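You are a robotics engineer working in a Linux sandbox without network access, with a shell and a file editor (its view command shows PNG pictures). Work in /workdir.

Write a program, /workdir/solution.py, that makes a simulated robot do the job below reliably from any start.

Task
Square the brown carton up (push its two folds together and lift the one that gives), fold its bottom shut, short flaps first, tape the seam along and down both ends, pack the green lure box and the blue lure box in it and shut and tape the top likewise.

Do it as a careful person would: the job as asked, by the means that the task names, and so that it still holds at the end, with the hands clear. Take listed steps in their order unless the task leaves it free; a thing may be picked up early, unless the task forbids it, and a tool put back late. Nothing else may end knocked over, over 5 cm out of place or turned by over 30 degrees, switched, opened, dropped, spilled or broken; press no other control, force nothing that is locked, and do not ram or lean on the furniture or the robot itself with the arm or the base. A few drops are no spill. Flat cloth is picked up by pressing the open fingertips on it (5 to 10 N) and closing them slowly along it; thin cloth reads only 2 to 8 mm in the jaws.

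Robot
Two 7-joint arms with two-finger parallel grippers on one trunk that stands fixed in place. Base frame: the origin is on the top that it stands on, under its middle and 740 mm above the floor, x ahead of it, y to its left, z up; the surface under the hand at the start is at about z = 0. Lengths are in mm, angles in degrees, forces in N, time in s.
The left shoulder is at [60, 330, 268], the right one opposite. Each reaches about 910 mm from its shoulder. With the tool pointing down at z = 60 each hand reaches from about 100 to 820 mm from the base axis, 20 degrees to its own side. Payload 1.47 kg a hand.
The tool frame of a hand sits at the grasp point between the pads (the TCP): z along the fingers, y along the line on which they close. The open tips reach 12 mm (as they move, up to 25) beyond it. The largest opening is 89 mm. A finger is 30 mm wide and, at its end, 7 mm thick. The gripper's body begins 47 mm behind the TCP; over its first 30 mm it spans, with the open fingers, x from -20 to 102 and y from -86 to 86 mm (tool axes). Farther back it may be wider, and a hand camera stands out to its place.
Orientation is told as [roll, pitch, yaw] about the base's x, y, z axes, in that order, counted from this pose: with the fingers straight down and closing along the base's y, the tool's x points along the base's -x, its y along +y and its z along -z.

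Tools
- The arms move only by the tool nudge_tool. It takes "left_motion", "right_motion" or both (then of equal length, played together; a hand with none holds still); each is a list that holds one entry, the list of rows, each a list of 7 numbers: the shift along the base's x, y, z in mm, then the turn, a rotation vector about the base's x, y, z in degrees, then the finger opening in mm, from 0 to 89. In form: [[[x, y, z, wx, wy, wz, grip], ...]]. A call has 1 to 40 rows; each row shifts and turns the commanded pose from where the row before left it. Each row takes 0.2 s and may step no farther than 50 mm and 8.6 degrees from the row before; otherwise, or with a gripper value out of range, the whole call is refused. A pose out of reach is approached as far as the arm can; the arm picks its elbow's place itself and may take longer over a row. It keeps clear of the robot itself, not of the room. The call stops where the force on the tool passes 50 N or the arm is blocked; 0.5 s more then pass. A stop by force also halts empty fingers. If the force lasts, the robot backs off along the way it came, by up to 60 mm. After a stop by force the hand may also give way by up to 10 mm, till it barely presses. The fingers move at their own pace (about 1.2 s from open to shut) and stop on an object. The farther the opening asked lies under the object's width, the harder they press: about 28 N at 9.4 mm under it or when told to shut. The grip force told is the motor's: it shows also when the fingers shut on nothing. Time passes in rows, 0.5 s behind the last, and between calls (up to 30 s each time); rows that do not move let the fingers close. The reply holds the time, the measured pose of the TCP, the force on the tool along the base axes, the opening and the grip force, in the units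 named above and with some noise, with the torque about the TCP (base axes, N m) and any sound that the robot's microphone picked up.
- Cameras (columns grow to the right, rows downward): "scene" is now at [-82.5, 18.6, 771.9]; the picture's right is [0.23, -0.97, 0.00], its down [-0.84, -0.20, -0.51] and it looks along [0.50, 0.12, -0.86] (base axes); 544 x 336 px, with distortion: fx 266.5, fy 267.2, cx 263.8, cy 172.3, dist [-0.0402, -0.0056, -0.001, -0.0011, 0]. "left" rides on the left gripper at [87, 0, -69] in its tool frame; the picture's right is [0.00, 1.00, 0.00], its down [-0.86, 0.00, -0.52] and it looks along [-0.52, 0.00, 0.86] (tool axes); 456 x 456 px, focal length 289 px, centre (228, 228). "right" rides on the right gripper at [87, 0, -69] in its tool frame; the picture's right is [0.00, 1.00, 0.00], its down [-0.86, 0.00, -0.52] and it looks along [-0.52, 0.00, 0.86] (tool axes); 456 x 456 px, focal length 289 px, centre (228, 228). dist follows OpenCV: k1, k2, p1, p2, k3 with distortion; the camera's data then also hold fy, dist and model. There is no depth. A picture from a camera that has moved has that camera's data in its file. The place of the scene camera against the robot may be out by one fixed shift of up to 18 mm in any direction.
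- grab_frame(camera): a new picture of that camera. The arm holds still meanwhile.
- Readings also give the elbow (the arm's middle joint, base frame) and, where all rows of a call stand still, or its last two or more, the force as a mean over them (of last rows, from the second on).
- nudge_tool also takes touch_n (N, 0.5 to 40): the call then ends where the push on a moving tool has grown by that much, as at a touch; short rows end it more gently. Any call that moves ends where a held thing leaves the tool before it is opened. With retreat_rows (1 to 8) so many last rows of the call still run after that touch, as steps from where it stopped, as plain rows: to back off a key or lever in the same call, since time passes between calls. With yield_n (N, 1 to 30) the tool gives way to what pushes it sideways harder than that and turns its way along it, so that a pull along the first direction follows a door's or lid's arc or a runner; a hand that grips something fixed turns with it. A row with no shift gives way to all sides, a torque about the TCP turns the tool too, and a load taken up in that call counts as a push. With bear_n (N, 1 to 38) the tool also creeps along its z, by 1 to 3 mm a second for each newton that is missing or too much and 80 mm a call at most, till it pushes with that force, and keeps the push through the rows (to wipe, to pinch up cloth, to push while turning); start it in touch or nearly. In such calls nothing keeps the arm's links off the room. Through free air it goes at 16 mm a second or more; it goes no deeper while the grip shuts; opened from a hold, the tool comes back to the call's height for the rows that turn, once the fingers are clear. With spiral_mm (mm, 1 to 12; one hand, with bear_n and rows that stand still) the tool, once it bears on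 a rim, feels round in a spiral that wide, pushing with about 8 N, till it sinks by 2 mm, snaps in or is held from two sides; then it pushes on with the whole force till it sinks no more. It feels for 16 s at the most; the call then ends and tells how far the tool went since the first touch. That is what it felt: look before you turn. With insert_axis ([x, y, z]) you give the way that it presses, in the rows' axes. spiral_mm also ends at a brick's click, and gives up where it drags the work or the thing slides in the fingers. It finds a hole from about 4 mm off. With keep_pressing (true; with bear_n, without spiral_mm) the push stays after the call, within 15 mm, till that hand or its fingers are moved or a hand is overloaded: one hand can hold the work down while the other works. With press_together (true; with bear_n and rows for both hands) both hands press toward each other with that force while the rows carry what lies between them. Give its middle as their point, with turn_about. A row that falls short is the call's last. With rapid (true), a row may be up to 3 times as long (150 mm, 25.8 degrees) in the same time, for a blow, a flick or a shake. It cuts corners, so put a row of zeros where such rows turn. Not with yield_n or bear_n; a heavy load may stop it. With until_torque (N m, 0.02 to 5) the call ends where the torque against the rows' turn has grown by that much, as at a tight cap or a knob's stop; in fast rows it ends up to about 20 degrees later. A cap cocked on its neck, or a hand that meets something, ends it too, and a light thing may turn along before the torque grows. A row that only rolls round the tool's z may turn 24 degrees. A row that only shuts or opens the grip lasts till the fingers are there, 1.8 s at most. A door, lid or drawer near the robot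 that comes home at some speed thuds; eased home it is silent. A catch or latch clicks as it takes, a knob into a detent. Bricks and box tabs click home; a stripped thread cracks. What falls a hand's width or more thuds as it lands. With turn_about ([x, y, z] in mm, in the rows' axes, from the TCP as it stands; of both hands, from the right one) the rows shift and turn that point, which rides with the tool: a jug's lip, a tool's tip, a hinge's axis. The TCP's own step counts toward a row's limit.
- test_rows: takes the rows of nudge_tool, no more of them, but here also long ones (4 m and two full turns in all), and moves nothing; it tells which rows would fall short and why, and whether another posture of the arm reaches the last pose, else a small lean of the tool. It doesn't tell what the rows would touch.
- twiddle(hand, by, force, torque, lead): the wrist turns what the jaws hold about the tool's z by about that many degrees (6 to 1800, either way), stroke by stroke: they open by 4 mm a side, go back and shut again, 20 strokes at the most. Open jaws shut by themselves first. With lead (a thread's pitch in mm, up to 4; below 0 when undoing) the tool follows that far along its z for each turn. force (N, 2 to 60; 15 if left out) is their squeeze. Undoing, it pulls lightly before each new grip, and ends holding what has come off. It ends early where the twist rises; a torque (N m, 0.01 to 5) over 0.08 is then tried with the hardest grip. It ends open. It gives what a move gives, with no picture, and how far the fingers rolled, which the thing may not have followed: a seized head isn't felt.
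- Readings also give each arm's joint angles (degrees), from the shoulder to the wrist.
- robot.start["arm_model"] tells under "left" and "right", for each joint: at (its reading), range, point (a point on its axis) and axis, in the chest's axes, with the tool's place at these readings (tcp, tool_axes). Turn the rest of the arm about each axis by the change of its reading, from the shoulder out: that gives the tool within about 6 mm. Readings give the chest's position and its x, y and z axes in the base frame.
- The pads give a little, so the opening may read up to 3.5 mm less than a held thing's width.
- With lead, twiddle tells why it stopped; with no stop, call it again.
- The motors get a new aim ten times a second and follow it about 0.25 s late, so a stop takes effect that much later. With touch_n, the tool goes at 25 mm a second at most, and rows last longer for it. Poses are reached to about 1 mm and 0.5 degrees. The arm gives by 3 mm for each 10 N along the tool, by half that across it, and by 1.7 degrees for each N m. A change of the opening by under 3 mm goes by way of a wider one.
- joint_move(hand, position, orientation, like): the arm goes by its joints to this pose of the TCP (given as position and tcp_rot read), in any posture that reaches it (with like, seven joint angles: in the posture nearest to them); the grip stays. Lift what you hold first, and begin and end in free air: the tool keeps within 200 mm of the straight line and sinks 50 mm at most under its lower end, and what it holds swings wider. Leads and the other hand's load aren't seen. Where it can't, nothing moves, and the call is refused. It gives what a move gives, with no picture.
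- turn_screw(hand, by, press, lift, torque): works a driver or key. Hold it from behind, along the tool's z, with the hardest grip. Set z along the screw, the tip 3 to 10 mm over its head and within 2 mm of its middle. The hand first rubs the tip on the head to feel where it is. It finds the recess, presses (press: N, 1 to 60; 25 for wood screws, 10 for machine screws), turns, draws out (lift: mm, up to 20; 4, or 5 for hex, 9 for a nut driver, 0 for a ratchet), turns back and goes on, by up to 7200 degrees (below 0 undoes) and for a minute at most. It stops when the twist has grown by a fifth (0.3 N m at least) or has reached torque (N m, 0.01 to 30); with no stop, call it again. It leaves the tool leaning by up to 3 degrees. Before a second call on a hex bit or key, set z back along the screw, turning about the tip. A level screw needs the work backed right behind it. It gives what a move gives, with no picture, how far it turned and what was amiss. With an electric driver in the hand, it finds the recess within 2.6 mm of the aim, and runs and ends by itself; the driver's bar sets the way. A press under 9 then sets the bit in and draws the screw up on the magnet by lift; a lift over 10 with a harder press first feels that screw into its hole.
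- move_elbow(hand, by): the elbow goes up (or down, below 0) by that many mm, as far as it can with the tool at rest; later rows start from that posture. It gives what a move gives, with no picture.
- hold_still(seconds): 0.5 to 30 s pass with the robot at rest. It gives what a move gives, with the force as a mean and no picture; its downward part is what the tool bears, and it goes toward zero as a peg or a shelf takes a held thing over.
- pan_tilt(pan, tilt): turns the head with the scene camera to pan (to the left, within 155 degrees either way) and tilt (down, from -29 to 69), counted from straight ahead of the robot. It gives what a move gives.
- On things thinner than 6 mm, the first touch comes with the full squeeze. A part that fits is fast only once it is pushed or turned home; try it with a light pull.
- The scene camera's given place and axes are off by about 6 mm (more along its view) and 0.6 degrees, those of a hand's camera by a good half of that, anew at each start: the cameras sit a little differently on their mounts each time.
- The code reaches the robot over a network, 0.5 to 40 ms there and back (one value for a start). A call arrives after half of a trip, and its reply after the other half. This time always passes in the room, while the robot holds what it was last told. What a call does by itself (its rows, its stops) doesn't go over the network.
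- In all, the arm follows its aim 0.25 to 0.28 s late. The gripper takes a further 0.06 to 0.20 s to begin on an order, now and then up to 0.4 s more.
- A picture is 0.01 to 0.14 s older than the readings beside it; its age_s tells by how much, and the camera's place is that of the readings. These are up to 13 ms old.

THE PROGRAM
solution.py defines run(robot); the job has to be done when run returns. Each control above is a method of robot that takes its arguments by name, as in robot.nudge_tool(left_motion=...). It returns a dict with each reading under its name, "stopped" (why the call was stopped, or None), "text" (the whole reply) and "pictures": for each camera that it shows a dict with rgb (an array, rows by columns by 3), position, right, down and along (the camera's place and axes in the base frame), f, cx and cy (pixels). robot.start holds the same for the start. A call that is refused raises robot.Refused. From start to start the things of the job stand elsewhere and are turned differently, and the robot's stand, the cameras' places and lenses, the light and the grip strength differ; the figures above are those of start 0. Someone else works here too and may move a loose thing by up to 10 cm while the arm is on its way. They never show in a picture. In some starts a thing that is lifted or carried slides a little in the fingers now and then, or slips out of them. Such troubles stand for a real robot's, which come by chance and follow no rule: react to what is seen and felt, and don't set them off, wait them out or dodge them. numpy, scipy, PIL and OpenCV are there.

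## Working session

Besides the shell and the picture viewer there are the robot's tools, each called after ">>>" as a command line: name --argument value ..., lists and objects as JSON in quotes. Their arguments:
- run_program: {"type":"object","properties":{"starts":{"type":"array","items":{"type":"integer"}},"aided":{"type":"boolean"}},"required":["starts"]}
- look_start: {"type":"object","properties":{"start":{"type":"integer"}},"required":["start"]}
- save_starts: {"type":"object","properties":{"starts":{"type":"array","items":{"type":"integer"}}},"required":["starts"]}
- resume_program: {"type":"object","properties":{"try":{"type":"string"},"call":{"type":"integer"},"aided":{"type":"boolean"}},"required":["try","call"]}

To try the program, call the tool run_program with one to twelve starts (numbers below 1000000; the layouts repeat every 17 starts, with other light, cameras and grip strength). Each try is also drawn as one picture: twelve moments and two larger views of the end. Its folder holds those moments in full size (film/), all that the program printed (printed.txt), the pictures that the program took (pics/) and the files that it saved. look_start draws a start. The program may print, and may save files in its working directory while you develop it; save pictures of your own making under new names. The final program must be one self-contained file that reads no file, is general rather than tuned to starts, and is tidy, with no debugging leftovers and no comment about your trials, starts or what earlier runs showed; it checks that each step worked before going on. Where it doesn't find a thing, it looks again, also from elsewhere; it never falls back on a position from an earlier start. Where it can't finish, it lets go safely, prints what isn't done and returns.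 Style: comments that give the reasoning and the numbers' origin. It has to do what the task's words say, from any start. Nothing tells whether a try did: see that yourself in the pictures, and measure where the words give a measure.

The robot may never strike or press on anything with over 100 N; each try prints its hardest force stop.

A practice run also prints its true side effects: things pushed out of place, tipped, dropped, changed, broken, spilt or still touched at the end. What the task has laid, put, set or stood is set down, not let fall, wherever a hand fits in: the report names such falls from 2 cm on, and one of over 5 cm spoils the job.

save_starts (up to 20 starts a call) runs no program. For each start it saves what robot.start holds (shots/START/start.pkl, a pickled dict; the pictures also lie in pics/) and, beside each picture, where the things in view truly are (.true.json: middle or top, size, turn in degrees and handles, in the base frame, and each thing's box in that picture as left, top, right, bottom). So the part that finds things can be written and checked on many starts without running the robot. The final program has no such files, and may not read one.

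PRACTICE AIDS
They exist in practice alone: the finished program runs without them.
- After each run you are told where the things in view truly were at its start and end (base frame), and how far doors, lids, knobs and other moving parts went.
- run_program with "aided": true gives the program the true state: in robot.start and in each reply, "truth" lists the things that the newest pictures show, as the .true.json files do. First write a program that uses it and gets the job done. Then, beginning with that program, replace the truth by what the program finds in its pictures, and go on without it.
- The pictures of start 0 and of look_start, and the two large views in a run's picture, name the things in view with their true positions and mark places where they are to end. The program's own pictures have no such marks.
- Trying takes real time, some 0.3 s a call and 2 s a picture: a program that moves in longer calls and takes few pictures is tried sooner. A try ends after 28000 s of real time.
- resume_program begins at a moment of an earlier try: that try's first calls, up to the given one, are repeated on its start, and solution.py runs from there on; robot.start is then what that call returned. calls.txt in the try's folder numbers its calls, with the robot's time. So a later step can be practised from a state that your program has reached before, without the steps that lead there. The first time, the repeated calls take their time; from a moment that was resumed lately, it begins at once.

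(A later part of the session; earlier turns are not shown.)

>>> run_program --starts '[112,113,114,115,116,117,118,119,120,121,122,123]'

```text
start 112: the program ran to its end; ended at 961 s after 526 calls; force stops 0; side effects: none; picture: runs/087_start112/film.png
truly, at the start (base frame, mm): green lure box middle [239.0, 184.0, 16.0], turned 12.0 degrees; brown carton inside top [93.0, -15.0, 79.0], turned -86.0 degrees; blue lure box middle [215.0, 334.0, 16.0], turned 152.0 degrees; carton leaflet middle [584.0, -113.0, 133.0], turned -91.0 degrees; red tape gun middle [187.0, -471.0, 29.0], turned 7.0 degrees; teal t-shirt middle [626.0, -530.0, 39.0]; shirt basket middle [622.0, -526.0, 35.0], turned -90.0 degrees; brown carton back top flap middle [221.0, -156.0, 11.0], turned to 0.0 degrees (shut 90.0, open 0.0); red sock middle [420.0, -620.0, 24.0]; brown carton back wall middle [140.0, -162.0, 11.0], turned to 178.0 degrees (shut 90.0, open 0.0)
truly, at the end (base frame, mm): brown carton middle [376.0, -31.0, 45.0], turned -90.0 degrees; green lure box middle [295.0, -25.0, 23.0], turned -59.0 degrees; blue lure box middle [298.0, -41.0, 55.0], turned 121.0 degrees; red sock middle [437.0, 413.0, 22.0]; red tape gun middle [192.0, -472.0, 29.0], turned 8.0 degrees; red sock middle [420.0, -620.0, 24.0]; teal t-shirt middle [626.0, -530.0, 39.0]; shirt basket middle [622.0, -526.0, 35.0], turned -90.0 degrees
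truly, parts that move: brown carton back top flap turns from 90 (shut) to 0 (open) degrees: 0 at the start, 0 to 90.3 on the way, 90 at the end; brown carton back wall turns from 90 (shut) to 0 (open) degrees: 178 at the start, 49.8 to 178 on the way, 90.2 at the end; brown carton front top flap turns from 90 (shut) to 0 (open) degrees: 0 at the start, -1.8 to 90.3 on the way, 90 at the end; brown carton left top flap turns from 90 (shut) to 0 (open) degrees: 0 at the start, 0 to 95.9 on the way, 89.7 at the end; brown carton right top flap turns from 90 (shut) to 0 (open) degrees: -0 at the start, -0 to 94.2 on the way, 89.7 at the end; brown carton left wall turns from 90 (shut) to 0 (open) degrees: 2 at the start, 2 to 130.2 on the way, 89.8 at the end; brown carton right wall turns from 90 (shut) to 0 (open) degrees: 2 at the start, 2 to 130.2 on the way, 89.8 at the end; brown carton back bottom flap turns from 90 (shut) to 0 (open) degrees: 0 at the start, -1.3 to 90.4 on the way, 90 at the end
Could not pack the blue lure box: the lure box has landed on something.
Could not pack the blue lure box: the fingers landed on something beside the blue lure box.
The carton is packed and taped.

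start 113: the program ran to its end; ended at 837 s after 454 calls; force stops 0; side effects: none; picture: runs/087_start113/film.png
truly, at the start (base frame, mm): green lure box middle [227.0, 159.0, 16.0], turned 157.0 degrees; brown carton inside top [112.0, -88.0, 79.0], turned -114.0 degrees; blue lure box middle [273.0, 327.0, 16.0], turned 38.0 degrees; carton leaflet middle [565.0, -162.0, 133.0], turned -87.0 degrees; red sock middle [437.0, 363.0, 22.0]; yellow wiping cloth middle [581.0, 176.0, 22.0]; blue wiping cloth middle [624.0, 318.0, 21.0]; washing basket middle [622.0, 264.0, 25.0], turned -90.0 degrees; brown carton left top flap middle [231.0, -103.0, 8.0], turned to 0.0 degrees (shut 90.0, open 0.0); brown carton front top flap middle [220.0, -136.0, 2.0], turned to 0.0 degrees (shut 90.0, open 0.0); brown carton left wall middle [160.0, -71.0, 8.0], turned to 2.0 degrees (shut 90.0, open 0.0); brown carton back top flap middle [159.0, -273.0, 11.0], turned to 0.0 degrees (shut 90.0, open 0.0); brown carton left bottom flap middle [90.0, -40.0, 8.0], turned to 0.0 degrees (shut 90.0, open 0.0); red tape gun middle [270.0, -489.0, 29.0], turned 11.0 degrees; brown carton back wall middle [85.0, -240.0, 11.0], turned to 178.0 degrees (shut 90.0, open 0.0); brown carton front bottom flap middle [72.0, -70.0, 2.0], turned to 0.0 degrees (shut 90.0, open 0.0)
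truly, at the end (base frame, mm): brown carton middle [377.0, -28.0, 45.0], turned -90.0 degrees; green lure box middle [297.0, -16.0, 23.0], turned 120.0 degrees; blue lure box middle [293.0, -10.0, 55.0], turned -60.0 degrees; red tape gun middle [276.0, -495.0, 29.0], turned 11.0 degrees; red sock middle [437.0, 363.0, 22.0]; red sock middle [420.0, -670.0, 24.0]; teal t-shirt middle [626.0, -580.0, 39.0]; shirt basket middle [622.0, -576.0, 35.0], turned -90.0 degrees
truly, parts that move: brown carton left top flap turns from 90 (shut) to 0 (open) degrees: 0 at the start, 0 to 96.2 on the way, 89.7 at the end; brown carton front top flap turns from 90 (shut) to 0 (open) degrees: 0 at the start, -1.6 to 90.3 on the way, 90 at the end; brown carton left wall turns from 90 (shut) to 0 (open) degrees: 2 at the start, 2 to 129.3 on the way, 89.1 at the end; brown carton back top flap turns from 90 (shut) to 0 (open) degrees: 0 at the start, -0.2 to 90.3 on the way, 90 at the end; brown carton left bottom flap turns from 90 (shut) to 0 (open) degrees: 0 at the start, -6 to 147.9 on the way, 89.7 at the end; brown carton back wall turns from 90 (shut) to 0 (open) degrees: 178 at the start, 50.7 to 178 on the way, 90.9 at the end; brown carton front bottom flap turns from 90 (shut) to 0 (open) degrees: 0 at the start, 0 to 90.3 on the way, 90 at the end; brown carton right top flap turns from 90 (shut) to 0 (open) degrees: -0 at the start, -0.3 to 93.6 on the way, 89.7 at the end
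The carton is packed and taped.

start 114: the program ran to its end; ended at 783 s after 417 calls; force stops 0; side effects: none; picture: runs/087_start114/film.png
truly, at the start (base frame, mm): green lure box middle [311.0, 236.0, 16.0], turned -118.0 degrees; brown carton inside top [129.0, -136.0, 79.0], turned -67.0 degrees; blue lure box middle [183.0, 260.0, 16.0], turned 107.0 degrees; carton leaflet middle [584.0, -159.0, 133.0], turned -89.0 degrees; teal t-shirt middle [626.0, -580.0, 39.0]; shirt basket middle [622.0, -576.0, 35.0], turned -90.0 degrees; yellow wiping cloth middle [581.0, 176.0, 22.0]; red sock middle [437.0, 363.0, 22.0]; brown carton back top flap middle [297.0, -226.0, 11.0], turned to 0.0 degrees (shut 90.0, open 0.0); washing basket middle [622.0, 264.0, 25.0], turned -90.0 degrees; blue wiping cloth middle [624.0, 318.0, 21.0]; brown carton back wall middle [222.0, -259.0, 11.0], turned to 178.0 degrees (shut 90.0, open 0.0); red sock middle [420.0, -670.0, 24.0]; red tape gun middle [177.0, -525.0, 29.0], turned 1.0 degrees; brown carton left top flap middle [220.0, -58.0, 8.0], turned to 0.0 degrees (shut 90.0, open 0.0); brown carton front top flap middle [237.0, -89.0, 2.0], turned to 0.0 degrees (shut 90.0, open 0.0)
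truly, at the end (base frame, mm): brown carton middle [378.0, -35.0, 45.0], turned -90.0 degrees; green lure box middle [300.0, -44.0, 23.0], turned 120.0 degrees; brown carton inside top [301.0, -36.0, 8.0], turned -90.0 degrees; red sock middle [437.0, 363.0, 22.0]; red tape gun middle [179.0, -529.0, 29.0], turned -1.0 degrees; red sock middle [420.0, -670.0, 24.0]; teal t-shirt middle [626.0, -580.0, 39.0]; shirt basket middle [622.0, -576.0, 35.0], turned -90.0 degrees; brown carton right wall middle [302.0, -148.0, 45.0], turned to 89.7 degrees (shut 90.0, open 0.0)
truly, parts that move: brown carton back top flap turns from 90 (shut) to 0 (open) degrees: 0 at the start, 0 to 90.3 on the way, 90 at the end; brown carton back wall turns from 90 (shut) to 0 (open) degrees: 178 at the start, 49 to 178 on the way, 90.3 at the end; brown carton left top flap turns from 90 (shut) to 0 (open) degrees: 0 at the start, 0 to 96.8 on the way, 89.7 at the end; brown carton front top flap turns from 90 (shut) to 0 (open) degrees: 0 at the start, -2 to 90.3 on the way, 90 at the end; brown carton left wall turns from 90 (shut) to 0 (open) degrees: 2 at the start, 2 to 131 on the way, 89.7 at the end; brown carton back bottom flap turns from 90 (shut) to 0 (open) degrees: 0 at the start, -1.3 to 90.3 on the way, 90 at the end; brown carton front bottom flap turns from 90 (shut) to 0 (open) degrees: 0 at the start, 0 to 90.3 on the way, 90 at the end; brown carton left bottom flap turns from 90 (shut) to 0 (open) degrees: 0 at the start, -5.9 to 147.7 on the way, 89.7 at the end
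The carton is packed and taped.

start 115: the program ran to its end; ended at 762 s after 427 calls; force stops 1, the hardest at 56 N; side effects: none; picture: runs/087_start115/film.png
truly, at the start (base frame, mm): green lure box middle [299.0, 163.0, 16.0], turned 111.0 degrees; brown carton inside top [121.0, -77.0, 79.0], turned -73.0 degrees; blue lure box middle [111.0, 149.0, 16.0], turned -171.0 degrees; carton leaflet middle [583.0, -216.0, 133.0], turned -82.0 degrees; brown carton back top flap middle [279.0, -184.0, 11.0], turned to 0.0 degrees (shut 90.0, open 0.0); red sock middle [437.0, 313.0, 22.0]; brown carton front top flap middle [234.0, -41.0, 2.0], turned to 0.0 degrees (shut 90.0, open 0.0); yellow wiping cloth middle [581.0, 126.0, 22.0]; brown carton left top flap middle [220.0, -9.0, 8.0], turned to 0.0 degrees (shut 90.0, open 0.0); brown carton back wall middle [202.0, -209.0, 11.0], turned to 178.0 degrees (shut 90.0, open 0.0); blue wiping cloth middle [624.0, 268.0, 21.0]; washing basket middle [622.0, 214.0, 25.0], turned -90.0 degrees; brown carton left wall middle [146.0, -32.0, 8.0], turned to 2.0 degrees (shut 90.0, open 0.0); brown carton back bottom flap middle [124.0, -233.0, 11.0], turned to 0.0 degrees (shut 90.0, open 0.0); brown carton front bottom flap middle [79.0, -90.0, 2.0], turned to 0.0 degrees (shut 90.0, open 0.0); brown carton left bottom flap middle [72.0, -55.0, 8.0], turned to 0.0 degrees (shut 90.0, open 0.0)
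truly, at the end (base frame, mm): brown carton middle [379.0, -35.0, 45.0], turned -90.0 degrees; green lure box middle [304.0, -46.0, 24.0], turned 120.0 degrees; blue lure box middle [161.0, 157.0, 16.0], turned -149.0 degrees; red tape gun middle [268.0, -509.0, 29.0], turned 13.0 degrees; red sock middle [437.0, 313.0, 22.0]; brown carton right top flap middle [302.0, -147.0, 123.0], turned to 0.0 degrees (shut 90.0, open 0.0); red sock middle [420.0, -720.0, 24.0]; brown carton left top flap middle [303.0, 77.0, 123.0], turned to 0.3 degrees (shut 90.0, open 0.0); carton leaflet middle [583.0, -216.0, 133.0], turned -82.0 degrees; teal t-shirt middle [626.0, -630.0, 39.0]; brown carton right wall middle [302.0, -147.0, 45.0], turned to 89.3 degrees (shut 90.0, open 0.0)
truly, parts that move: brown carton back top flap turns from 90 (shut) to 0 (open) degrees: 0 at the start, -0.5 to 6.8 on the way, 0.9 at the end; brown carton front top flap turns from 90 (shut) to 0 (open) degrees: 0 at the start, -2.9 to 1.5 on the way, -0.3 at the end; brown carton left top flap turns from 90 (shut) to 0 (open) degrees: 0 at the start, 0 to 0.4 on the way, 0.3 at the end; brown carton back wall turns from 90 (shut) to 0 (open) degrees: 178 at the start, 49.5 to 178 on the way, 90.7 at the end; brown carton left wall turns from 90 (shut) to 0 (open) degrees: 2 at the start, 2 to 130.5 on the way, 89.3 at the end; brown carton back bottom flap turns from 90 (shut) to 0 (open) degrees: 0 at the start, -1.2 to 90.3 on the way, 89.8 at the end; brown carton front bottom flap turns from 90 (shut) to 0 (open) degrees: 0 at the start, 0 to 90.3 on the way, 90.2 at the end; brown carton left bottom flap turns from 90 (shut) to 0 (open) degrees: 0 at the start, -6 to 148 on the way, 89.9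 at the end
Could not slide the carton into place and set the head camera: stopped in row 9 (right hand): the held thing left the tool; the commanded pose is now the measured one.
Could not slide the carton into place and set the head camera: the fingers landed on something beside the blue lure box.
Could not square the carton up: stopped in row 24 (right hand): the force on the tool passed its limit at 56 N (the readings are from after the stop); the commanded pose is now the measured one.
Could not pack the blue lure box: stopped in row 7 (right hand): the held thing left the tool; the commanded pose is now the measured one.
Could not pack the blue lure box: the blue lure box is not where it was.
Could not pack the blue lure box: the blue lure box is not where it was.
Could not pack the blue lure box: the blue lure box is not where it was.
Could not pack the blue lure box: the blue lure box is not where it was.
Not done: pack the blue lure box; fold the top; tape the top; put the tape gun back

start 116: the program ran to its end; ended at 889 s after 491 calls; force stops 0; side effects: none; picture: runs/087_start116/film.png
truly, at the start (base frame, mm): green lure box middle [220.0, 101.0, 16.0], turned -159.0 degrees; brown carton inside top [92.0, -118.0, 79.0], turned -103.0 degrees; blue lure box middle [291.0, 314.0, 16.0], turned -31.0 degrees; red sock middle [437.0, 363.0, 22.0]; yellow wiping cloth middle [581.0, 176.0, 22.0]; carton leaflet middle [589.0, -160.0, 133.0], turned -94.0 degrees; washing basket middle [622.0, 264.0, 25.0], turned -90.0 degrees; brown carton left top flap middle [211.0, -110.0, 8.0], turned to 0.0 degrees (shut 90.0, open 0.0); blue wiping cloth middle [624.0, 318.0, 21.0]; brown carton front top flap middle [207.0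, -145.0, 2.0], turned to 0.0 degrees (shut 90.0, open 0.0); brown carton left wall middle [136.0, -92.0, 8.0], turned to 2.0 degrees (shut 90.0, open 0.0); brown carton back top flap middle [174.0, -291.0, 11.0], turned to 0.0 degrees (shut 90.0, open 0.0); brown carton back wall middle [95.0, -273.0, 11.0], turned to 178.0 degrees (shut 90.0, open 0.0); brown carton left bottom flap middle [60.0, -75.0, 8.0], turned to 0.0 degrees (shut 90.0, open 0.0)
truly, at the end (base frame, mm): brown carton middle [381.0, -31.0, 45.0], turned -90.0 degrees; blue lure box middle [308.0, -43.0, 55.0], turned -59.0 degrees; red tape gun middle [197.0, -490.0, 29.0], turned -14.0 degrees; red sock middle [437.0, 363.0, 22.0]; red sock middle [420.0, -670.0, 24.0]; teal t-shirt middle [626.0, -580.0, 39.0]; shirt basket middle [622.0, -576.0, 35.0], turned -90.0 degrees
truly, parts that move: brown carton left top flap turns from 90 (shut) to 0 (open) degrees: 0 at the start, 0 to 95 on the way, 89.7 at the end; brown carton front top flap turns from 90 (shut) to 0 (open) degrees: 0 at the start, -2 to 90.3 on the way, 90 at the end; brown carton left wall turns from 90 (shut) to 0 (open) degrees: 2 at the start, 2 to 130.9 on the way, 89.2 at the end; brown carton back top flap turns from 90 (shut) to 0 (open) degrees: 0 at the start, -0.4 to 90.3 on the way, 90 at the end; brown carton back wall turns from 90 (shut) to 0 (open) degrees: 178 at the start, 49.1 to 178 on the way, 90.8 at the end; brown carton left bottom flap turns from 90 (shut) to 0 (open) degrees: 0 at the start, -6 to 146.1 on the way, 89.7 at the end; brown carton front bottom flap turns from 90 (shut) to 0 (open) degrees: 0 at the start, 0 to 90.3 on the way, 90 at the end; brown carton back bottom flap turns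 from 90 (shut) to 0 (open) degrees: 0 at the start, -1.3 to 90.3 on the way, 90 at the end
Could not tape the bottom: stopped in row 8 (right hand): the held thing left the tool; the commanded pose is now the measured one.
The carton is packed and taped.

start 117: the program ran to its end; ended at 831 s after 463 calls; force stops 0; side effects: none; picture: runs/087_start117/film.png
truly, at the start (base frame, mm): green lure box middle [254.0, 130.0, 16.0], turned 178.0 degrees; brown carton inside top [122.0, -149.0, 79.0], turned -98.0 degrees; blue lure box middle [240.0, 268.0, 16.0], turned 136.0 degrees; carton leaflet middle [610.0, -163.0, 133.0], turned -94.0 degrees; yellow wiping cloth middle [581.0, 176.0, 22.0]; brown carton front top flap middle [239.0, -167.0, 2.0], turned to 0.0 degrees (shut 90.0, open 0.0); brown carton left top flap middle [240.0, -131.0, 8.0], turned to 0.0 degrees (shut 90.0, open 0.0); brown carton back top flap middle [217.0, -315.0, 11.0], turned to 0.0 degrees (shut 90.0, open 0.0); washing basket middle [622.0, 264.0, 25.0], turned -90.0 degrees; red sock middle [437.0, 363.0, 22.0]; blue wiping cloth middle [623.0, 319.0, 21.0]; brown carton left wall middle [164.0, -120.0, 8.0], turned to 2.0 degrees (shut 90.0, open 0.0); brown carton back wall middle [136.0, -303.0, 11.0], turned to 178.0 degrees (shut 90.0, open 0.0); brown carton left bottom flap middle [87.0, -109.0, 8.0], turned to 0.0 degrees (shut 90.0, open 0.0); brown carton front bottom flap middle [78.0, -143.0, 2.0], turned to 0.0 degrees (shut 90.0, open 0.0); red tape gun middle [189.0, -530.0, 29.0], turned 20.0 degrees
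truly, at the end (base frame, mm): brown carton middle [378.0, -32.0, 45.0], turned -90.0 degrees; blue lure box middle [304.0, -34.0, 55.0], turned 121.0 degrees; red tape gun middle [191.0, -528.0, 29.0], turned 19.0 degrees; red sock middle [437.0, 363.0, 22.0]; red sock middle [421.0, -670.0, 24.0]; teal t-shirt middle [626.0, -579.0, 39.0]; shirt basket middle [622.0, -576.0, 35.0], turned -90.0 degrees
truly, parts that move: brown carton front top flap turns from 90 (shut) to 0 (open) degrees: 0 at the start, -1.4 to 90.3 on the way, 90 at the end; brown carton left top flap turns from 90 (shut) to 0 (open) degrees: 0 at the start, 0 to 95.7 on the way, 89.7 at the end; brown carton back top flap turns from 90 (shut) to 0 (open) degrees: 0 at the start, 0 to 90.3 on the way, 90 at the end; brown carton left wall turns from 90 (shut) to 0 (open) degrees: 2 at the start, 2 to 131.7 on the way, 89.8 at the end; brown carton back wall turns from 90 (shut) to 0 (open) degrees: 178 at the start, 48.3 to 178 on the way, 90.2 at the end; brown carton left bottom flap turns from 90 (shut) to 0 (open) degrees: 0 at the start, -6 to 146 on the way, 89.7 at the end; brown carton front bottom flap turns from 90 (shut) to 0 (open) degrees: 0 at the start, 0 to 90.3 on the way, 90 at the end; brown carton back bottom flap turns from 90 (shut) to 0 (open) degrees: 0 at the start, -0.4 to 90.3 on the way, 90 at the end
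The carton is packed and taped.

start 118: the program ran to its end; ended at 840 s after 457 calls; force stops 0; side effects: none; picture: runs/087_start118/film.png
truly, at the start (base frame, mm): green lure box middle [129.0, 113.0, 16.0], turned -36.0 degrees; brown carton inside top [117.0, -91.0, 79.0], turned -107.0 degrees; blue lure box middle [299.0, 316.0, 16.0], turned -98.0 degrees; carton leaflet middle [556.0, -166.0, 133.0], turned -92.0 degrees; red sock middle [437.0, 363.0, 22.0]; brown carton left top flap middle [237.0, -92.0, 8.0], turned to 0.0 degrees (shut 90.0, open 0.0); brown carton front top flap middle [230.0, -126.0, 2.0], turned to 0.0 degrees (shut 90.0, open 0.0); yellow wiping cloth middle [581.0, 176.0, 22.0]; brown carton left wall middle [163.0, -69.0, 8.0], turned to 2.0 degrees (shut 90.0, open 0.0); blue wiping cloth middle [624.0, 318.0, 21.0]; washing basket middle [622.0, 264.0, 25.0], turned -90.0 degrees; brown carton back top flap middle [186.0, -270.0, 11.0], turned to 0.0 degrees (shut 90.0, open 0.0); brown carton back wall middle [108.0, -245.0, 11.0], turned to 178.0 degrees (shut 90.0, open 0.0); brown carton left bottom flap middle [89.0, -46.0, 8.0], turned to 0.0 degrees (shut 90.0, open 0.0); brown carton front bottom flap middle [75.0, -78.0, 2.0], turned to 0.0 degrees (shut 90.0, open 0.0)
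truly, at the end (base frame, mm): brown carton middle [382.0, -31.0, 45.0], turned -90.0 degrees; blue lure box middle [307.0, -26.0, 55.0], turned -60.0 degrees; red tape gun middle [190.0, -502.0, 29.0], turned 10.0 degrees; red sock middle [437.0, 363.0, 22.0]; red sock middle [420.0, -670.0, 24.0]; teal t-shirt middle [626.0, -580.0, 39.0]; shirt basket middle [622.0, -576.0, 35.0], turned -90.0 degrees
truly, parts that move: brown carton left top flap turns from 90 (shut) to 0 (open) degrees: 0 at the start, 0 to 95.5 on the way, 89.7 at the end; brown carton front top flap turns from 90 (shut) to 0 (open) degrees: 0 at the start, -1.9 to 90.3 on the way, 90 at the end; brown carton left wall turns from 90 (shut) to 0 (open) degrees: 2 at the start, 2 to 130.1 on the way, 89.5 at the end; brown carton back top flap turns from 90 (shut) to 0 (open) degrees: 0 at the start, 0 to 90.3 on the way, 90 at the end; brown carton back wall turns from 90 (shut) to 0 (open) degrees: 178 at the start, 49.8 to 178 on the way, 90.5 at the end; brown carton left bottom flap turns from 90 (shut) to 0 (open) degrees: 0 at the start, -6.1 to 145.8 on the way, 89.7 at the end; brown carton front bottom flap turns from 90 (shut) to 0 (open) degrees: 0 at the start, 0 to 90.3 on the way, 90 at the end; brown carton right top flap turns from 90 (shut) to 0 (open) degrees: -0 at the start, -0 to 93.2 on the way, 89.7 at the end
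Could not slide the carton into place and set the head camera: the blue lure box is not where it was.
Could not slide the carton into place and set the head camera: the blue lure box is not where it was.
The carton is packed and taped.

start 119: the program ran to its end; ended at 895 s after 493 calls; force stops 0; side effects: none; picture: runs/087_start119/film.png
truly, at the start (base frame, mm): green lure box middle [296.0, 145.0, 16.0], turned 12.0 degrees; brown carton inside top [203.0, -73.0, 79.0], turned -3.0 degrees; blue lure box middle [223.0, 287.0, 16.0], turned 149.0 degrees; red sock middle [437.0, 363.0, 22.0]; carton leaflet middle [585.0, -163.0, 133.0], turned -86.0 degrees; blue wiping cloth middle [624.0, 318.0, 21.0]; yellow wiping cloth middle [581.0, 176.0, 22.0]; washing basket middle [622.0, 264.0, 25.0], turned -90.0 degrees; brown carton right bottom flap middle [385.0, -123.0, 4.0], turned to -0.0 degrees (shut 90.0, open 0.0); brown carton back bottom flap middle [350.0, -125.0, 11.0], turned to 0.0 degrees (shut 90.0, open 0.0); red tape gun middle [189.0, -512.0, 29.0], turned 12.0 degrees; brown carton back top flap middle [358.0, 38.0, 11.0], turned to 0.0 degrees (shut 90.0, open 0.0); teal t-shirt middle [626.0, -580.0, 39.0]; brown carton back wall middle [354.0, -43.0, 11.0], turned to 178.0 degrees (shut 90.0, open 0.0); shirt basket middle [622.0, -576.0, 35.0], turned -90.0 degrees; brown carton front bottom flap middle [200.0, -117.0, 2.0], turned to 0.0 degrees (shut 90.0, open 0.0)
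truly, at the end (base frame, mm): brown carton middle [378.0, -28.0, 45.0], turned -89.0 degrees; green lure box middle [297.0, -16.0, 23.0], turned -59.0 degrees; blue lure box middle [302.0, -39.0, 55.0], turned 121.0 degrees; red tape gun middle [197.0, -510.0, 29.0], turned 12.0 degrees; red sock middle [437.0, 363.0, 22.0]; red sock middle [420.0, -670.0, 24.0]; teal t-shirt middle [626.0, -580.0, 39.0]; shirt basket middle [622.0, -576.0, 35.0], turned -90.0 degrees
truly, parts that move: brown carton right bottom flap turns from 90 (shut) to 0 (open) degrees: -0 at the start, -1 to 149.7 on the way, 89.7 at the end; brown carton back bottom flap turns from 90 (shut) to 0 (open) degrees: 0 at the start, -1.2 to 90.3 on the way, 90 at the end; brown carton back top flap turns from 90 (shut) to 0 (open) degrees: 0 at the start, -0.6 to 90.3 on the way, 90 at the end; brown carton back wall turns from 90 (shut) to 0 (open) degrees: 178 at the start, 49 to 178 on the way, 91.1 at the end; brown carton front bottom flap turns from 90 (shut) to 0 (open) degrees: 0 at the start, 0 to 90.3 on the way, 90 at the end; brown carton left bottom flap turns from 90 (shut) to 0 (open) degrees: 0 at the start, -5.9 to 146.1 on the way, 89.7 at the end; brown carton left wall turns from 90 (shut) to 0 (open) degrees: 2 at the start, 2 to 131 on the way, 88.9 at the end; brown carton left top flap turns from 90 (shut) to 0 (open) degrees: 0 at the start, 0 to 95.9 on the way, 89.7 at the end
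Could not slide the carton into place and set the head camera: the lure box has landed on something.
Could not get the hands clear: the lure box has landed on something.
Could not get the hands clear: the lure box has landed on something.
Could not get the hands clear: the lure box has landed on something.
Could not slide the carton into place and set the head camera: the left hand cannot reach [261. -35. 396.].
The carton is packed and taped.

start 120: the program ran to its end; ended at 817 s after 446 calls; force stops 0; side effects: none; picture: runs/087_start120/film.png
truly, at the start (base frame, mm): green lure box middle [79.0, 181.0, 16.0], turned 120.0 degrees; brown carton inside top [190.0, -74.0, 79.0], turned -63.0 degrees; blue lure box middle [270.0, 210.0, 16.0], turned -160.0 degrees; carton leaflet middle [569.0, -143.0, 133.0], turned -90.0 degrees; brown carton right top flap middle [377.0, -186.0, 4.0], turned to -0.0 degrees (shut 90.0, open 0.0); teal t-shirt middle [626.0, -580.0, 39.0]; shirt basket middle [622.0, -576.0, 35.0], turned -90.0 degrees; red sock middle [437.0, 363.0, 22.0]; brown carton back top flap middle [364.0, -153.0, 11.0], turned to 0.0 degrees (shut 90.0, open 0.0); yellow wiping cloth middle [581.0, 176.0, 22.0]; brown carton back wall middle [292.0, -190.0, 11.0], turned to 178.0 degrees (shut 90.0, open 0.0); blue wiping cloth middle [624.0, 318.0, 21.0]; washing basket middle [622.0, 264.0, 25.0], turned -90.0 degrees; brown carton back bottom flap middle [220.0, -227.0, 11.0], turned to 0.0 degrees (shut 90.0, open 0.0); red tape gun middle [214.0, -524.0, 29.0], turned 13.0 degrees; red sock middle [420.0, -670.0, 24.0]
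truly, at the end (base frame, mm): brown carton middle [377.0, -31.0, 45.0], turned -90.0 degrees; green lure box middle [298.0, -24.0, 23.0], turned 119.0 degrees; blue lure box middle [297.0, -22.0, 55.0], turned -60.0 degrees; red tape gun middle [215.0, -528.0, 29.0], turned 11.0 degrees; red sock middle [437.0, 363.0, 22.0]; red sock middle [420.0, -670.0, 24.0]; teal t-shirt middle [626.0, -580.0, 39.0]; shirt basket middle [622.0, -576.0, 35.0], turned -90.0 degrees
truly, parts that move: brown carton right top flap turns from 90 (shut) to 0 (open) degrees: -0 at the start, -0 to 93.4 on the way, 89.7 at the end; brown carton back top flap turns from 90 (shut) to 0 (open) degrees: 0 at the start, 0 to 90.3 on the way, 90 at the end; brown carton back wall turns from 90 (shut) to 0 (open) degrees: 178 at the start, 49.4 to 178 on the way, 90.6 at the end; brown carton back bottom flap turns from 90 (shut) to 0 (open) degrees: 0 at the start, 0 to 90.3 on the way, 90 at the end; brown carton front bottom flap turns from 90 (shut) to 0 (open) degrees: 0 at the start, 0 to 90.3 on the way, 90 at the end; brown carton left bottom flap turns from 90 (shut) to 0 (open) degrees: 0 at the start, -5.9 to 146.9 on the way, 89.7 at the end; brown carton left wall turns from 90 (shut) to 0 (open) degrees: 2 at the start, 2 to 130.6 on the way, 89.4 at the end; brown carton front top flap turns from 90 (shut) to 0 (open) degrees: 0 at the start, -1.9 to 90.3 on the way, 90 at the end
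The carton is packed and taped.

start 121: the program ran to its end; ended at 823 s after 432 calls; force stops 0; side effects: none; picture: runs/087_start121/film.png
truly, at the start (base frame, mm): green lure box middle [273.0, 93.0, 16.0], turned -157.0 degrees; brown carton inside top [87.0, -77.0, 79.0], turned -90.0 degrees; blue lure box middle [276.0, 251.0, 16.0], turned -31.0 degrees; red sock middle [437.0, 363.0, 22.0]; yellow wiping cloth middle [581.0, 176.0, 22.0]; blue wiping cloth middle [623.0, 319.0, 21.0]; washing basket middle [622.0, 264.0, 25.0], turned -90.0 degrees; carton leaflet middle [620.0, -151.0, 133.0], turned -90.0 degrees; brown carton front top flap middle [206.0, -77.0, 2.0], turned to 0.0 degrees (shut 90.0, open 0.0); brown carton back top flap middle [206.0, -227.0, 11.0], turned to 0.0 degrees (shut 90.0, open 0.0); brown carton left top flap middle [202.0, -42.0, 8.0], turned to 0.0 degrees (shut 90.0, open 0.0); brown carton left wall middle [125.0, -42.0, 8.0], turned to 2.0 degrees (shut 90.0, open 0.0); brown carton back wall middle [125.0, -227.0, 11.0], turned to 178.0 degrees (shut 90.0, open 0.0)
truly, at the end (base frame, mm): brown carton middle [376.0, -26.0, 45.0], turned -90.0 degrees; green lure box middle [300.0, -35.0, 23.0], turned -59.0 degrees; blue lure box middle [299.0, -15.0, 55.0], turned -60.0 degrees; red tape gun middle [178.0, -482.0, 29.0], turned 9.0 degrees; red sock middle [437.0, 363.0, 22.0]; red sock middle [421.0, -670.0, 24.0]; teal t-shirt middle [626.0, -579.0, 39.0]; shirt basket middle [622.0, -576.0, 35.0], turned -90.0 degrees
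truly, parts that move: brown carton front top flap turns from 90 (shut) to 0 (open) degrees: 0 at the start, -2.6 to 90.3 on the way, 90.1 at the end; brown carton back top flap turns from 90 (shut) to 0 (open) degrees: 0 at the start, 0 to 90.3 on the way, 90.1 at the end; brown carton left top flap turns from 90 (shut) to 0 (open) degrees: 0 at the start, 0 to 95.8 on the way, 89.8 at the end; brown carton left wall turns from 90 (shut) to 0 (open) degrees: 2 at the start, 2 to 129.9 on the way, 89.4 at the end; brown carton back wall turns from 90 (shut) to 0 (open) degrees: 178 at the start, 50.1 to 178 on the way, 90.6 at the end; brown carton right top flap turns from 90 (shut) to 0 (open) degrees: -0 at the start, -0 to 93.3 on the way, 89.8 at the end; brown carton left bottom flap turns from 90 (shut) to 0 (open) degrees: 0 at the start, -6.2 to 145.3 on the way, 89.7 at the end; brown carton front bottom flap turns from 90 (shut) to 0 (open) degrees: 0 at the start, 0 to 90.3 on the way, 90 at the end
The carton is packed and taped.

start 122: the program ran to its end; ended at 789 s after 389 calls; force stops 1, the hardest at 50 N; side effects: order carton left top is still touched; roach box is still touched; picture: runs/087_start122/film.png
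truly, at the start (base frame, mm): green lure box middle [201.0, 44.0, 16.0], turned -157.0 degrees; brown carton inside top [87.0, -141.0, 79.0], turned -102.0 degrees; blue lure box middle [188.0, 212.0, 16.0], turned 109.0 degrees; carton leaflet middle [549.0, -221.0, 133.0], turned -93.0 degrees; brown carton back top flap middle [171.0, -312.0, 11.0], turned to 0.0 degrees (shut 90.0, open 0.0); red tape gun middle [239.0, -555.0, 29.0], turned 17.0 degrees; yellow wiping cloth middle [581.0, 126.0, 22.0]; brown carton front top flap middle [202.0, -165.0, 2.0], turned to 0.0 degrees (shut 90.0, open 0.0); brown carton left top flap middle [206.0, -130.0, 8.0], turned to 0.0 degrees (shut 90.0, open 0.0); brown carton back wall middle [92.0, -295.0, 11.0], turned to 178.0 degrees (shut 90.0, open 0.0); washing basket middle [622.0, 214.0, 25.0], turned -90.0 degrees; teal t-shirt middle [626.0, -630.0, 39.0]; red sock middle [437.0, 313.0, 22.0]; shirt basket middle [622.0, -626.0, 35.0], turned -90.0 degrees; blue wiping cloth middle [624.0, 268.0, 21.0]; brown carton left wall middle [130.0, -114.0, 8.0], turned to 2.0 degrees (shut 90.0, open 0.0)
truly, at the end (base frame, mm): brown carton middle [315.0, 209.0, 45.0], turned -97.0 degrees; green lure box middle [259.0, 186.0, 64.0], turned 103.0 degrees; brown carton inside top [238.0, 219.0, 8.0], turned -97.0 degrees; blue lure box middle [240.0, 247.0, 67.0], turned 84.0 degrees; brown carton left top flap middle [252.0, 327.0, 122.0], turned to 1.9 degrees (shut 90.0, open 0.0); brown carton back wall middle [162.0, 226.0, 45.0], turned to 91.1 degrees (shut 90.0, open 0.0); brown carton left bottom flap middle [248.0, 291.0, 6.0], turned to 89.7 degrees (shut 90.0, open 0.0); brown carton left wall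 middle [252.0, 329.0, 45.0], turned to 88.9 degrees (shut 90.0, open 0.0); brown carton back top flap middle [161.0, 226.0, 126.0], turned to -1.5 degrees (shut 90.0, open 0.0); brown carton front top flap middle [315.0, 209.0, 126.0], turned to -1.3 degrees (shut 90.0, open 0.0); brown carton back bottom flap middle [200.0, 221.0, 2.0], turned to 89.9 degrees (shut 90.0, open 0.0); brown carton front bottom flap middle [277.0, 214.0, 2.0], turned to 89.9 degrees (shut 90.0, open 0.0); brown carton right bottom flap middle [228.0, 145.0, 6.0], turned to 89.7 degrees (shut 90.0, open 0.0); brown carton right wall middle [224.0, 107.0, 45.0], turned to 88.9 degrees (shut 90.0, open 0.0); brown carton right top flap middle [224.0, 106.0, 122.0], turned to -1.6 degrees (shut 90.0, open 0.0); yellow wiping cloth middle [581.0, 126.0, 22.0]
truly, parts that move: brown carton back top flap turns from 90 (shut) to 0 (open) degrees: 0 at the start, -1.7 to 4.3 on the way, -1.5 at the end; brown carton front top flap turns from 90 (shut) to 0 (open) degrees: 0 at the start, -2.3 to 3.6 on the way, -1.3 at the end; brown carton left top flap turns from 90 (shut) to 0 (open) degrees: 0 at the start, -7 to 2.1 on the way, 1.9 at the end; brown carton back wall turns from 90 (shut) to 0 (open) degrees: 178 at the start, 50.1 to 178 on the way, 91.1 at the end; brown carton left wall turns from 90 (shut) to 0 (open) degrees: 2 at the start, 2 to 129.9 on the way, 88.9 at the end; brown carton left bottom flap turns from 90 (shut) to 0 (open) degrees: 0 at the start, -6 to 146.1 on the way, 89.7 at the end; brown carton front bottom flap turns from 90 (shut) to 0 (open) degrees: 0 at the start, 0 to 90.3 on the way, 89.9 at the end; brown carton back bottom flap turns from 90 (shut)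 to 0 (open) degrees: 0 at the start, -1.3 to 90.3 on the way, 89.9 at the end
Could not look over the bench: stopped (left hand): the force on the tool passed its limit at 50 N (the readings are from after the stop); the commanded pose is now the measured one.
Could not get the hands clear: stopped (left hand): the arm was blocked; the commanded pose is now the measured one.
Could not pack the blue lure box: the lure box has landed on something.
Could not get the hands clear: the lure box has landed on something.
Could not get the hands clear: the lure box has landed on something.
Could not get the hands clear: the lure box has landed on something.
Could not pack the blue lure box: the left hand cannot reach [307. 161. 155.].
Could not get the hands clear: the lure box has landed on something.
Could not get the hands clear: the lure box has landed on something.
Could not get the hands clear: the lure box has landed on something.
Could not pack the blue lure box: the left hand cannot reach [309. 162. 155.].
Could not get the hands clear: the lure box has landed on something.
Could not get the hands clear: the lure box has landed on something.
Could not get the hands clear: the lure box has landed on something.
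Could not pack the blue lure box: the left hand cannot reach [307. 160. 155.].
Could not get the hands clear: the lure box has landed on something.
Could not get the hands clear: the lure box has landed on something.
Could not get the hands clear: the lure box has landed on something.
Could not pack the blue lure box: the left hand cannot reach [300. 162. 155.].
Could not get the hands clear: the lure box has landed on something.
Could not get the hands clear: the lure box has landed on something.
Could not get the hands clear: the lure box has landed on something.
Not done: pack the blue lure box; fold the top; tape the top; put the tape gun back

start 123: the program ran to its end; ended at 809 s after 427 calls; force stops 0; side effects: none; picture: runs/087_start123/film.png
truly, at the start (base frame, mm): green lure box middle [215.0, 125.0, 16.0], turned -12.0 degrees; brown carton inside top [177.0, -76.0, 79.0], turned -80.0 degrees; blue lure box middle [106.0, 224.0, 16.0], turned 7.0 degrees; carton leaflet middle [551.0, -158.0, 133.0], turned -83.0 degrees; brown carton back top flap middle [319.0, -203.0, 11.0], turned to 0.0 degrees (shut 90.0, open 0.0); red sock middle [437.0, 363.0, 22.0]; brown carton front top flap middle [294.0, -56.0, 2.0], turned to 0.0 degrees (shut 90.0, open 0.0); brown carton left top flap middle [284.0, -22.0, 8.0], turned to 0.0 degrees (shut 90.0, open 0.0); brown carton back wall middle [239.0, -217.0, 11.0], turned to 178.0 degrees (shut 90.0, open 0.0); yellow wiping cloth middle [581.0, 176.0, 22.0]; brown carton left wall middle [208.0, -35.0, 8.0], turned to 2.0 degrees (shut 90.0, open 0.0); washing basket middle [622.0, 264.0, 25.0], turned -90.0 degrees; blue wiping cloth middle [624.0, 318.0, 21.0];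 brown carton back bottom flap middle [159.0, -231.0, 11.0], turned to 0.0 degrees (shut 90.0, open 0.0); brown carton front bottom flap middle [133.0, -83.0, 2.0], turned to 0.0 degrees (shut 90.0, open 0.0); brown carton left bottom flap middle [131.0, -48.0, 8.0], turned to 0.0 degrees (shut 90.0, open 0.0)
truly, at the end (base frame, mm): brown carton middle [374.0, -28.0, 45.0], turned -89.0 degrees; green lure box middle [299.0, -38.0, 23.0], turned -59.0 degrees; blue lure box middle [298.0, -39.0, 55.0], turned -59.0 degrees; red tape gun middle [225.0, -502.0, 29.0], turned 15.0 degrees; red sock middle [437.0, 363.0, 22.0]; red sock middle [420.0, -670.0, 24.0]; teal t-shirt middle [626.0, -580.0, 39.0]; shirt basket middle [622.0, -576.0, 35.0], turned -90.0 degrees
truly, parts that move: brown carton back top flap turns from 90 (shut) to 0 (open) degrees: 0 at the start, 0 to 90.3 on the way, 90 at the end; brown carton front top flap turns from 90 (shut) to 0 (open) degrees: 0 at the start, -1.8 to 90.3 on the way, 90 at the end; brown carton left top flap turns from 90 (shut) to 0 (open) degrees: 0 at the start, 0 to 96.5 on the way, 89.7 at the end; brown carton back wall turns from 90 (shut) to 0 (open) degrees: 178 at the start, 49.3 to 178 on the way, 90.7 at the end; brown carton left wall turns from 90 (shut) to 0 (open) degrees: 2 at the start, 2 to 130.7 on the way, 89.3 at the end; brown carton back bottom flap turns from 90 (shut) to 0 (open) degrees: 0 at the start, 0 to 90.3 on the way, 90 at the end; brown carton front bottom flap turns from 90 (shut) to 0 (open) degrees: 0 at the start, 0 to 90.3 on the way, 90 at the end; brown carton left bottom flap turns from 90 (shut) to 0 (open) degrees: 0 at the start, -6 to 146.1 on the way, 89.7 at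 the end
The carton is packed and taped.
```

```bash
cd /workdir; ls runs/087_start122 runs/087_start122/pics | head -80; head -c 3000 runs/087_start122/calls.txt; cat dev/harness.py; cat dev/h_spy.py
```

```text
runs/087_start122:
calls.txt
film
film.png
pics
printed.txt
solution.py

runs/087_start122/pics:
000_left.json
000_left.png
000_right.json
000_right.png
000_scene.json
000_scene.png
009_right.json
009_right.png
010_scene.json
010_scene.png
011_scene.json
011_scene.png
012_scene.json
012_scene.png
014_left.json
014_left.png
017_scene.json
017_scene.png
018_scene.json
018_scene.png
019_scene.json
019_scene.png
020_scene.json
020_scene.png
021_scene.json
021_scene.png
025_right.json
025_right.png
041_scene.json
041_scene.png
042_scene.json
042_scene.png
043_scene.json
043_scene.png
046_right.json
046_right.png
063_scene.json
063_scene.png
064_scene.json
064_scene.png
065_scene.json
065_scene.png
075_scene.json
075_scene.png
076_scene.json
076_scene.png
077_scene.json
077_scene.png
078_scene.json
078_scene.png
088_scene.json
088_scene.png
089_scene.json
089_scene.png
090_scene.json
090_scene.png
091_scene.json
091_scene.png
092_scene.json
092_scene.png
094_left.json
094_left.png
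097_left.json
097_left.png
100_scene.json
100_scene.png
101_scene.json
101_scene.png
102_scene.json
102_scene.png
103_scene.json
1 1.1 s pan_tilt
2 3.1 s joint_move
3 4.2 s nudge_tool
4 7.7 s joint_move
5 8.9 s joint_move
6 11.6 s joint_move
7 12.7 s pan_tilt
8 12.7 s grab_frame
9 13.0 s grab_frame
10 13.2 s grab_frame
11 13.4 s grab_frame
12 17.8 s joint_move
13 17.8 s grab_frame
14 21.5 s joint_move
15 21.6 s grab_frame
16 22.2 s grab_frame
17 23.1 s grab_frame
18 23.3 s grab_frame
19 23.7 s grab_frame
20 26.4 s nudge_tool
21 30.2 s joint_move
22 30.2 s grab_frame
23 30.3 s test_rows
24 31.2 s nudge_tool
25 33.6 s nudge_tool
26 35.6 s nudge_tool
27 36.6 s nudge_tool
28 38.0 s nudge_tool
29 39.5 s nudge_tool
30 42.2 s nudge_tool
31 43.5 s nudge_tool
32 45.1 s nudge_tool
33 47.9 s joint_move
34 50.4 s joint_move
35 50.4 s grab_frame
36 50.6 s grab_frame
37 51.2 s grab_frame
38 53.5 s nudge_tool
39 56.0 s joint_move
40 56.1 s grab_frame
41 56.1 s test_rows
42 57.1 s nudge_tool
43 59.5 s nudge_tool
44 61.5 s nudge_tool
45 62.5 s nudge_tool
46 64.2 s nudge_tool
47 65.8 s nudge_tool
48 68.3 s nudge_tool
49 69.5 s nudge_tool
50 71.0 s nudge_tool
51 73.9 s joint_move
52 76.6 s joint_move
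53 76.7 s grab_frame
54 76.8 s grab_frame
55 77.0 s grab_frame
56 81.4 s joint_move
57 81.5 s test_rows
58 82.6 s nudge_tool
59 84.2 s nudge_tool
60 88.8 s nudge_tool
61 90.1 s nudge_tool
62 92.6 s joint_move
63 92.7 s grab_frame
64 93.4 s grab_frame
65 93.6 s grab_frame
66 93.8 s grab_frame
67 97.5 s joint_move
68 97.5 s test_rows
69 98.7 s nudge_tool
70 100.3 s nudge_tool
71 102.9 s nudge_tool
72 104.0 s nudge_tool
73 106.7 s joint_move
74 106.7 s grab_frame
75 107.4 s grab_frame
76 107.6 s grab_frame
77 107.7 s grab_frame
78 108.5 s grab_frame
79 112.4 s joint_move
80 112.4 s grab_frame
81 117.9 s joint_move
82 117.9 s grab_frame
83 121.1 s joint_move
84 123.9 s joint_move
85 124.0 s grab_frame
86 124.6 s grab_frame
87 125.6 s grab_frame
88 126.3 s grab_frame
89 126.5 s grab_frame
90 126.7 s grab_frame
91 130.2 s nudge_tool
92 133.6 s joint_move
93 137.2 s joint_move
94 138.7 s nudge_tool
95 140.4 s nudge_tool
96 141.6 s nudge_tool
97 143.6 s nudge_tool
98 145.6 s nudge_tool
99 150.9 s nudge_tool
100 152.7 s nudge_tool
101 156.2 s nudge_tool
102 186.8 s hold_still
103 191.9 s nudge_tool
104 194.4 s nudge_tool
105 197.8 s joint_move
106 200.9 s joint_move
107 200.9 s grab_frame
108 201.8 s grab_frame
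109 204.4 s grab_frame
110 204.7 s grab_frame
111 204.8 s grab_frame
112 207.5 s nudge_tool
113 210.8 s joint_move
114 211.8 s nudge_tool
115 212.9 s nudge_tool
116 214.9 s nudge_tool
117 219.6 s nudge_tool
118 221.6 s nudge_tool
119 223.1 s nudge_tool
120 225.1 s nudge_tool
121 227.9 s joint_move
122 228.0 s grab_frame
123 230.6 s grab_frame
124 232.2 s grab_frame
125 232.4 s grab_frame
126 234.3 s nudge_tool
127 236.3 s joint_move
128 238.9 s joint_move
129 240.6 s nudge_tool
130 242.5 s nudge_tool
131 244.5 s nudge_tool
132 248.8 s nudge_tool
133 269.4 s hold_still
134 273.7 s nudge_tool
135 275.1 s nudge_tool
136 276.2 s nudge_tool
137 277.8 s joint_move
138 279.5 s joint_move
139 279.5 s grab
_log=open('log.txt','w')
np.set_printoptions(precision=1,suppress=True,linewidth=220)
def log(*a):
    _log.write(' '.join(f'{v:.1f}' if isinstance(v,float) else str(v) for v in a)+'\n'); _log.flush()
_N=[0];_STEP=[0];_T={}
_call=Rig.call
def _brief():
    out=[]
    for n,t in _T.items():
        if 'brown carton ' in n and 'now' in t:
            if 'left wall' in n or 'right wall' in n or (abs(t['now'])<4 and 'flap' in n): continue
            out.append(''.join(w[0] for w in n.replace('brown carton ','').split())+f":{t['now']}")
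        elif n=='brown carton' or 'lure' in n or 'gun' in n: out.append(f"{n[:5]}@{[int(v) for v in t['centre']]}y{t['yaw']:.0f}t{t.get('tilt',0):.0f}".replace(' ',''))
    return ' '.join(sorted(out))
def _logged(self,control,**k):
    n=len(self.sounds); r=_call(self,control,**k); _N[0]+=1
    if control=='grab_frame':
        import pickle
        _T.clear(); _T.update({t['name']:t for t in r.get('truth',[])})
        pickle.dump(dict(camera=k['camera'],pic=r['pictures'][k['camera']],last={a:b for a,b in self.last.items() if a not in('pictures','text')},step=_STEP[0],things=dict(self.things),load=dict(self.load),cal=(_JOB[0].eyes.correction,_JOB[0].eyes.bench)),open(f'frame_{_N[0]:03d}.pkl','wb'))
        log(f"#{_N[0]} {self.last['time_s']:.0f}s pic",k['camera'],_brief())
    else:
        hs=[h for h in HANDS if h+'_motion' in k or k.get('hand')==h]
        log(f"#{_N[0]} {r['time_s']:.0f}s",control[:5],*[f"{h[0].upper()} {np.round(self.measured(h)[0]).astype(int)} F{self.force(h)} w{self.width(h)}"+(f" g{self.last[h+'_grip_force']:.0f}" if self.opening[h]==0 else '')+(f" q{self.posture(h).astype(int)}" if control=='joint_move' else '') for h in hs],
            {a:b for a,b in k.items() if a in('touch_n','bear_n')} or '',*self.sounds[n:],'' if not r['stopped'] else 'STOP '+r['stopped'][11:75], '')
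        if 'out of reach' in r['text']: log('   !!',[l for l in r['text'].split('\n') if 'out of reach' in l],self.posture(LEFT),self.posture(RIGHT))
    return r
Rig.call=_logged
def _f(v):
    if isinstance(v,Carton): return f'{v.middle[:2]} y{yaw_of(v.along):.1f} skew{v.skew:.1f} {v.flaps}'
    if isinstance(v,(tuple,list)): return '('+' '.join(_f(x) for x in v)+')'
    if isinstance(v,np.ndarray): return f'y{yaw_of(v):.1f}' if v.shape==(3,) and abs(np.linalg.norm(v)-1)<1e-6 else ''.join(str(int(x)) for x in v) if v.dtype==bool else str(v) if v.ndim==1 else '..'
    return f'{v:.2f}' if isinstance(v,(float,np.floating)) else str(v)
def _spy(cls,name):
    f=getattr(cls,name)
    def g(*a,**k):
        r=f(*a,**k); log('   >',name,*[x for x in a[1:2] if isinstance(x,str)],_f(r)); return r
    setattr(cls,name,g)
for _n in('find_lying','find_standing','find_lure','find_gun'): _spy(View,_n)
for _n in('fallen_gun','wall_up','taped','lure_below','holds_lure','held_gun'): _spy(Eyes,_n)
for _n in('plan_lure','parking_place','drag'): _spy(Job,_n)
_JOB=[None]; _init=Job.__init__; _steps=Job.steps
def _i(self,robot): _init(self,robot); _JOB[0]=self
Job.__init__=_i
def _wrap(i,name,f):
    def g():
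        import traceback
        log('=====',i,name,'call',_N[0]); _STEP[0]=i
        try: f(); after(_JOB[0],i)
        except Trouble as t:
            log('TROUBLE',t,[f.line[:60] for f in traceback.extract_tb(t.__traceback__)[1:3]]); _JOB[0].rig.call('grab_frame',camera='scene'); raise
    return name,g
def _s(self):
    if FIRST: prepare(self)
    return [_wrap(i,*s) for i,s in enumerate(_steps(self)) if FIRST<=i<=LAST]
Job.steps=_s
def after(job,i): pass
_run=run
def run(robot):
    import pickle,traceback
    if 'arm_model' not in robot.start or 'chest position' not in robot.start:
        d=pickle.load(open('/workdir/shots/7/start.pkl','rb'))
        for k in('arm_model','chest position'): robot.start.setdefault(k,d[k])
    _N[0]=CALL0
    try: _run(robot); log('===== end call',_N[0])
    except Exception:
        log(*[l for l in traceback.format_exc().split('\n') if '~~' not in l and '^^' not in l and 'File' not in l][-7:]); log('Traceback')
def prepare(job):
    import pickle,glob
    d=pickle.load(open([f for f in sorted(glob.glob(f'/workdir/runs/{FROM}/frame_*.pkl')) if int(f[-7:-4])<=CALL0][-1],'rb'))
    job.eyes.correction,job.eyes.bench=d['cal']; job.rig.things=d['things']; job.gun_home=GUN_STATION
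    job.loose=list(LURES)[max(0,min(2,FIRST-8)):]
    for h in HANDS:
        if job.rig.last[h+'_grip_force']>10: job.rig.opening[h]=0

for _n in('slide_gun','flip_gun','tip_gun','lay_gun'): _spy(Job,_n)
import builtins
def print(*a): log('PRINT',*a); builtins.print(*a)
```

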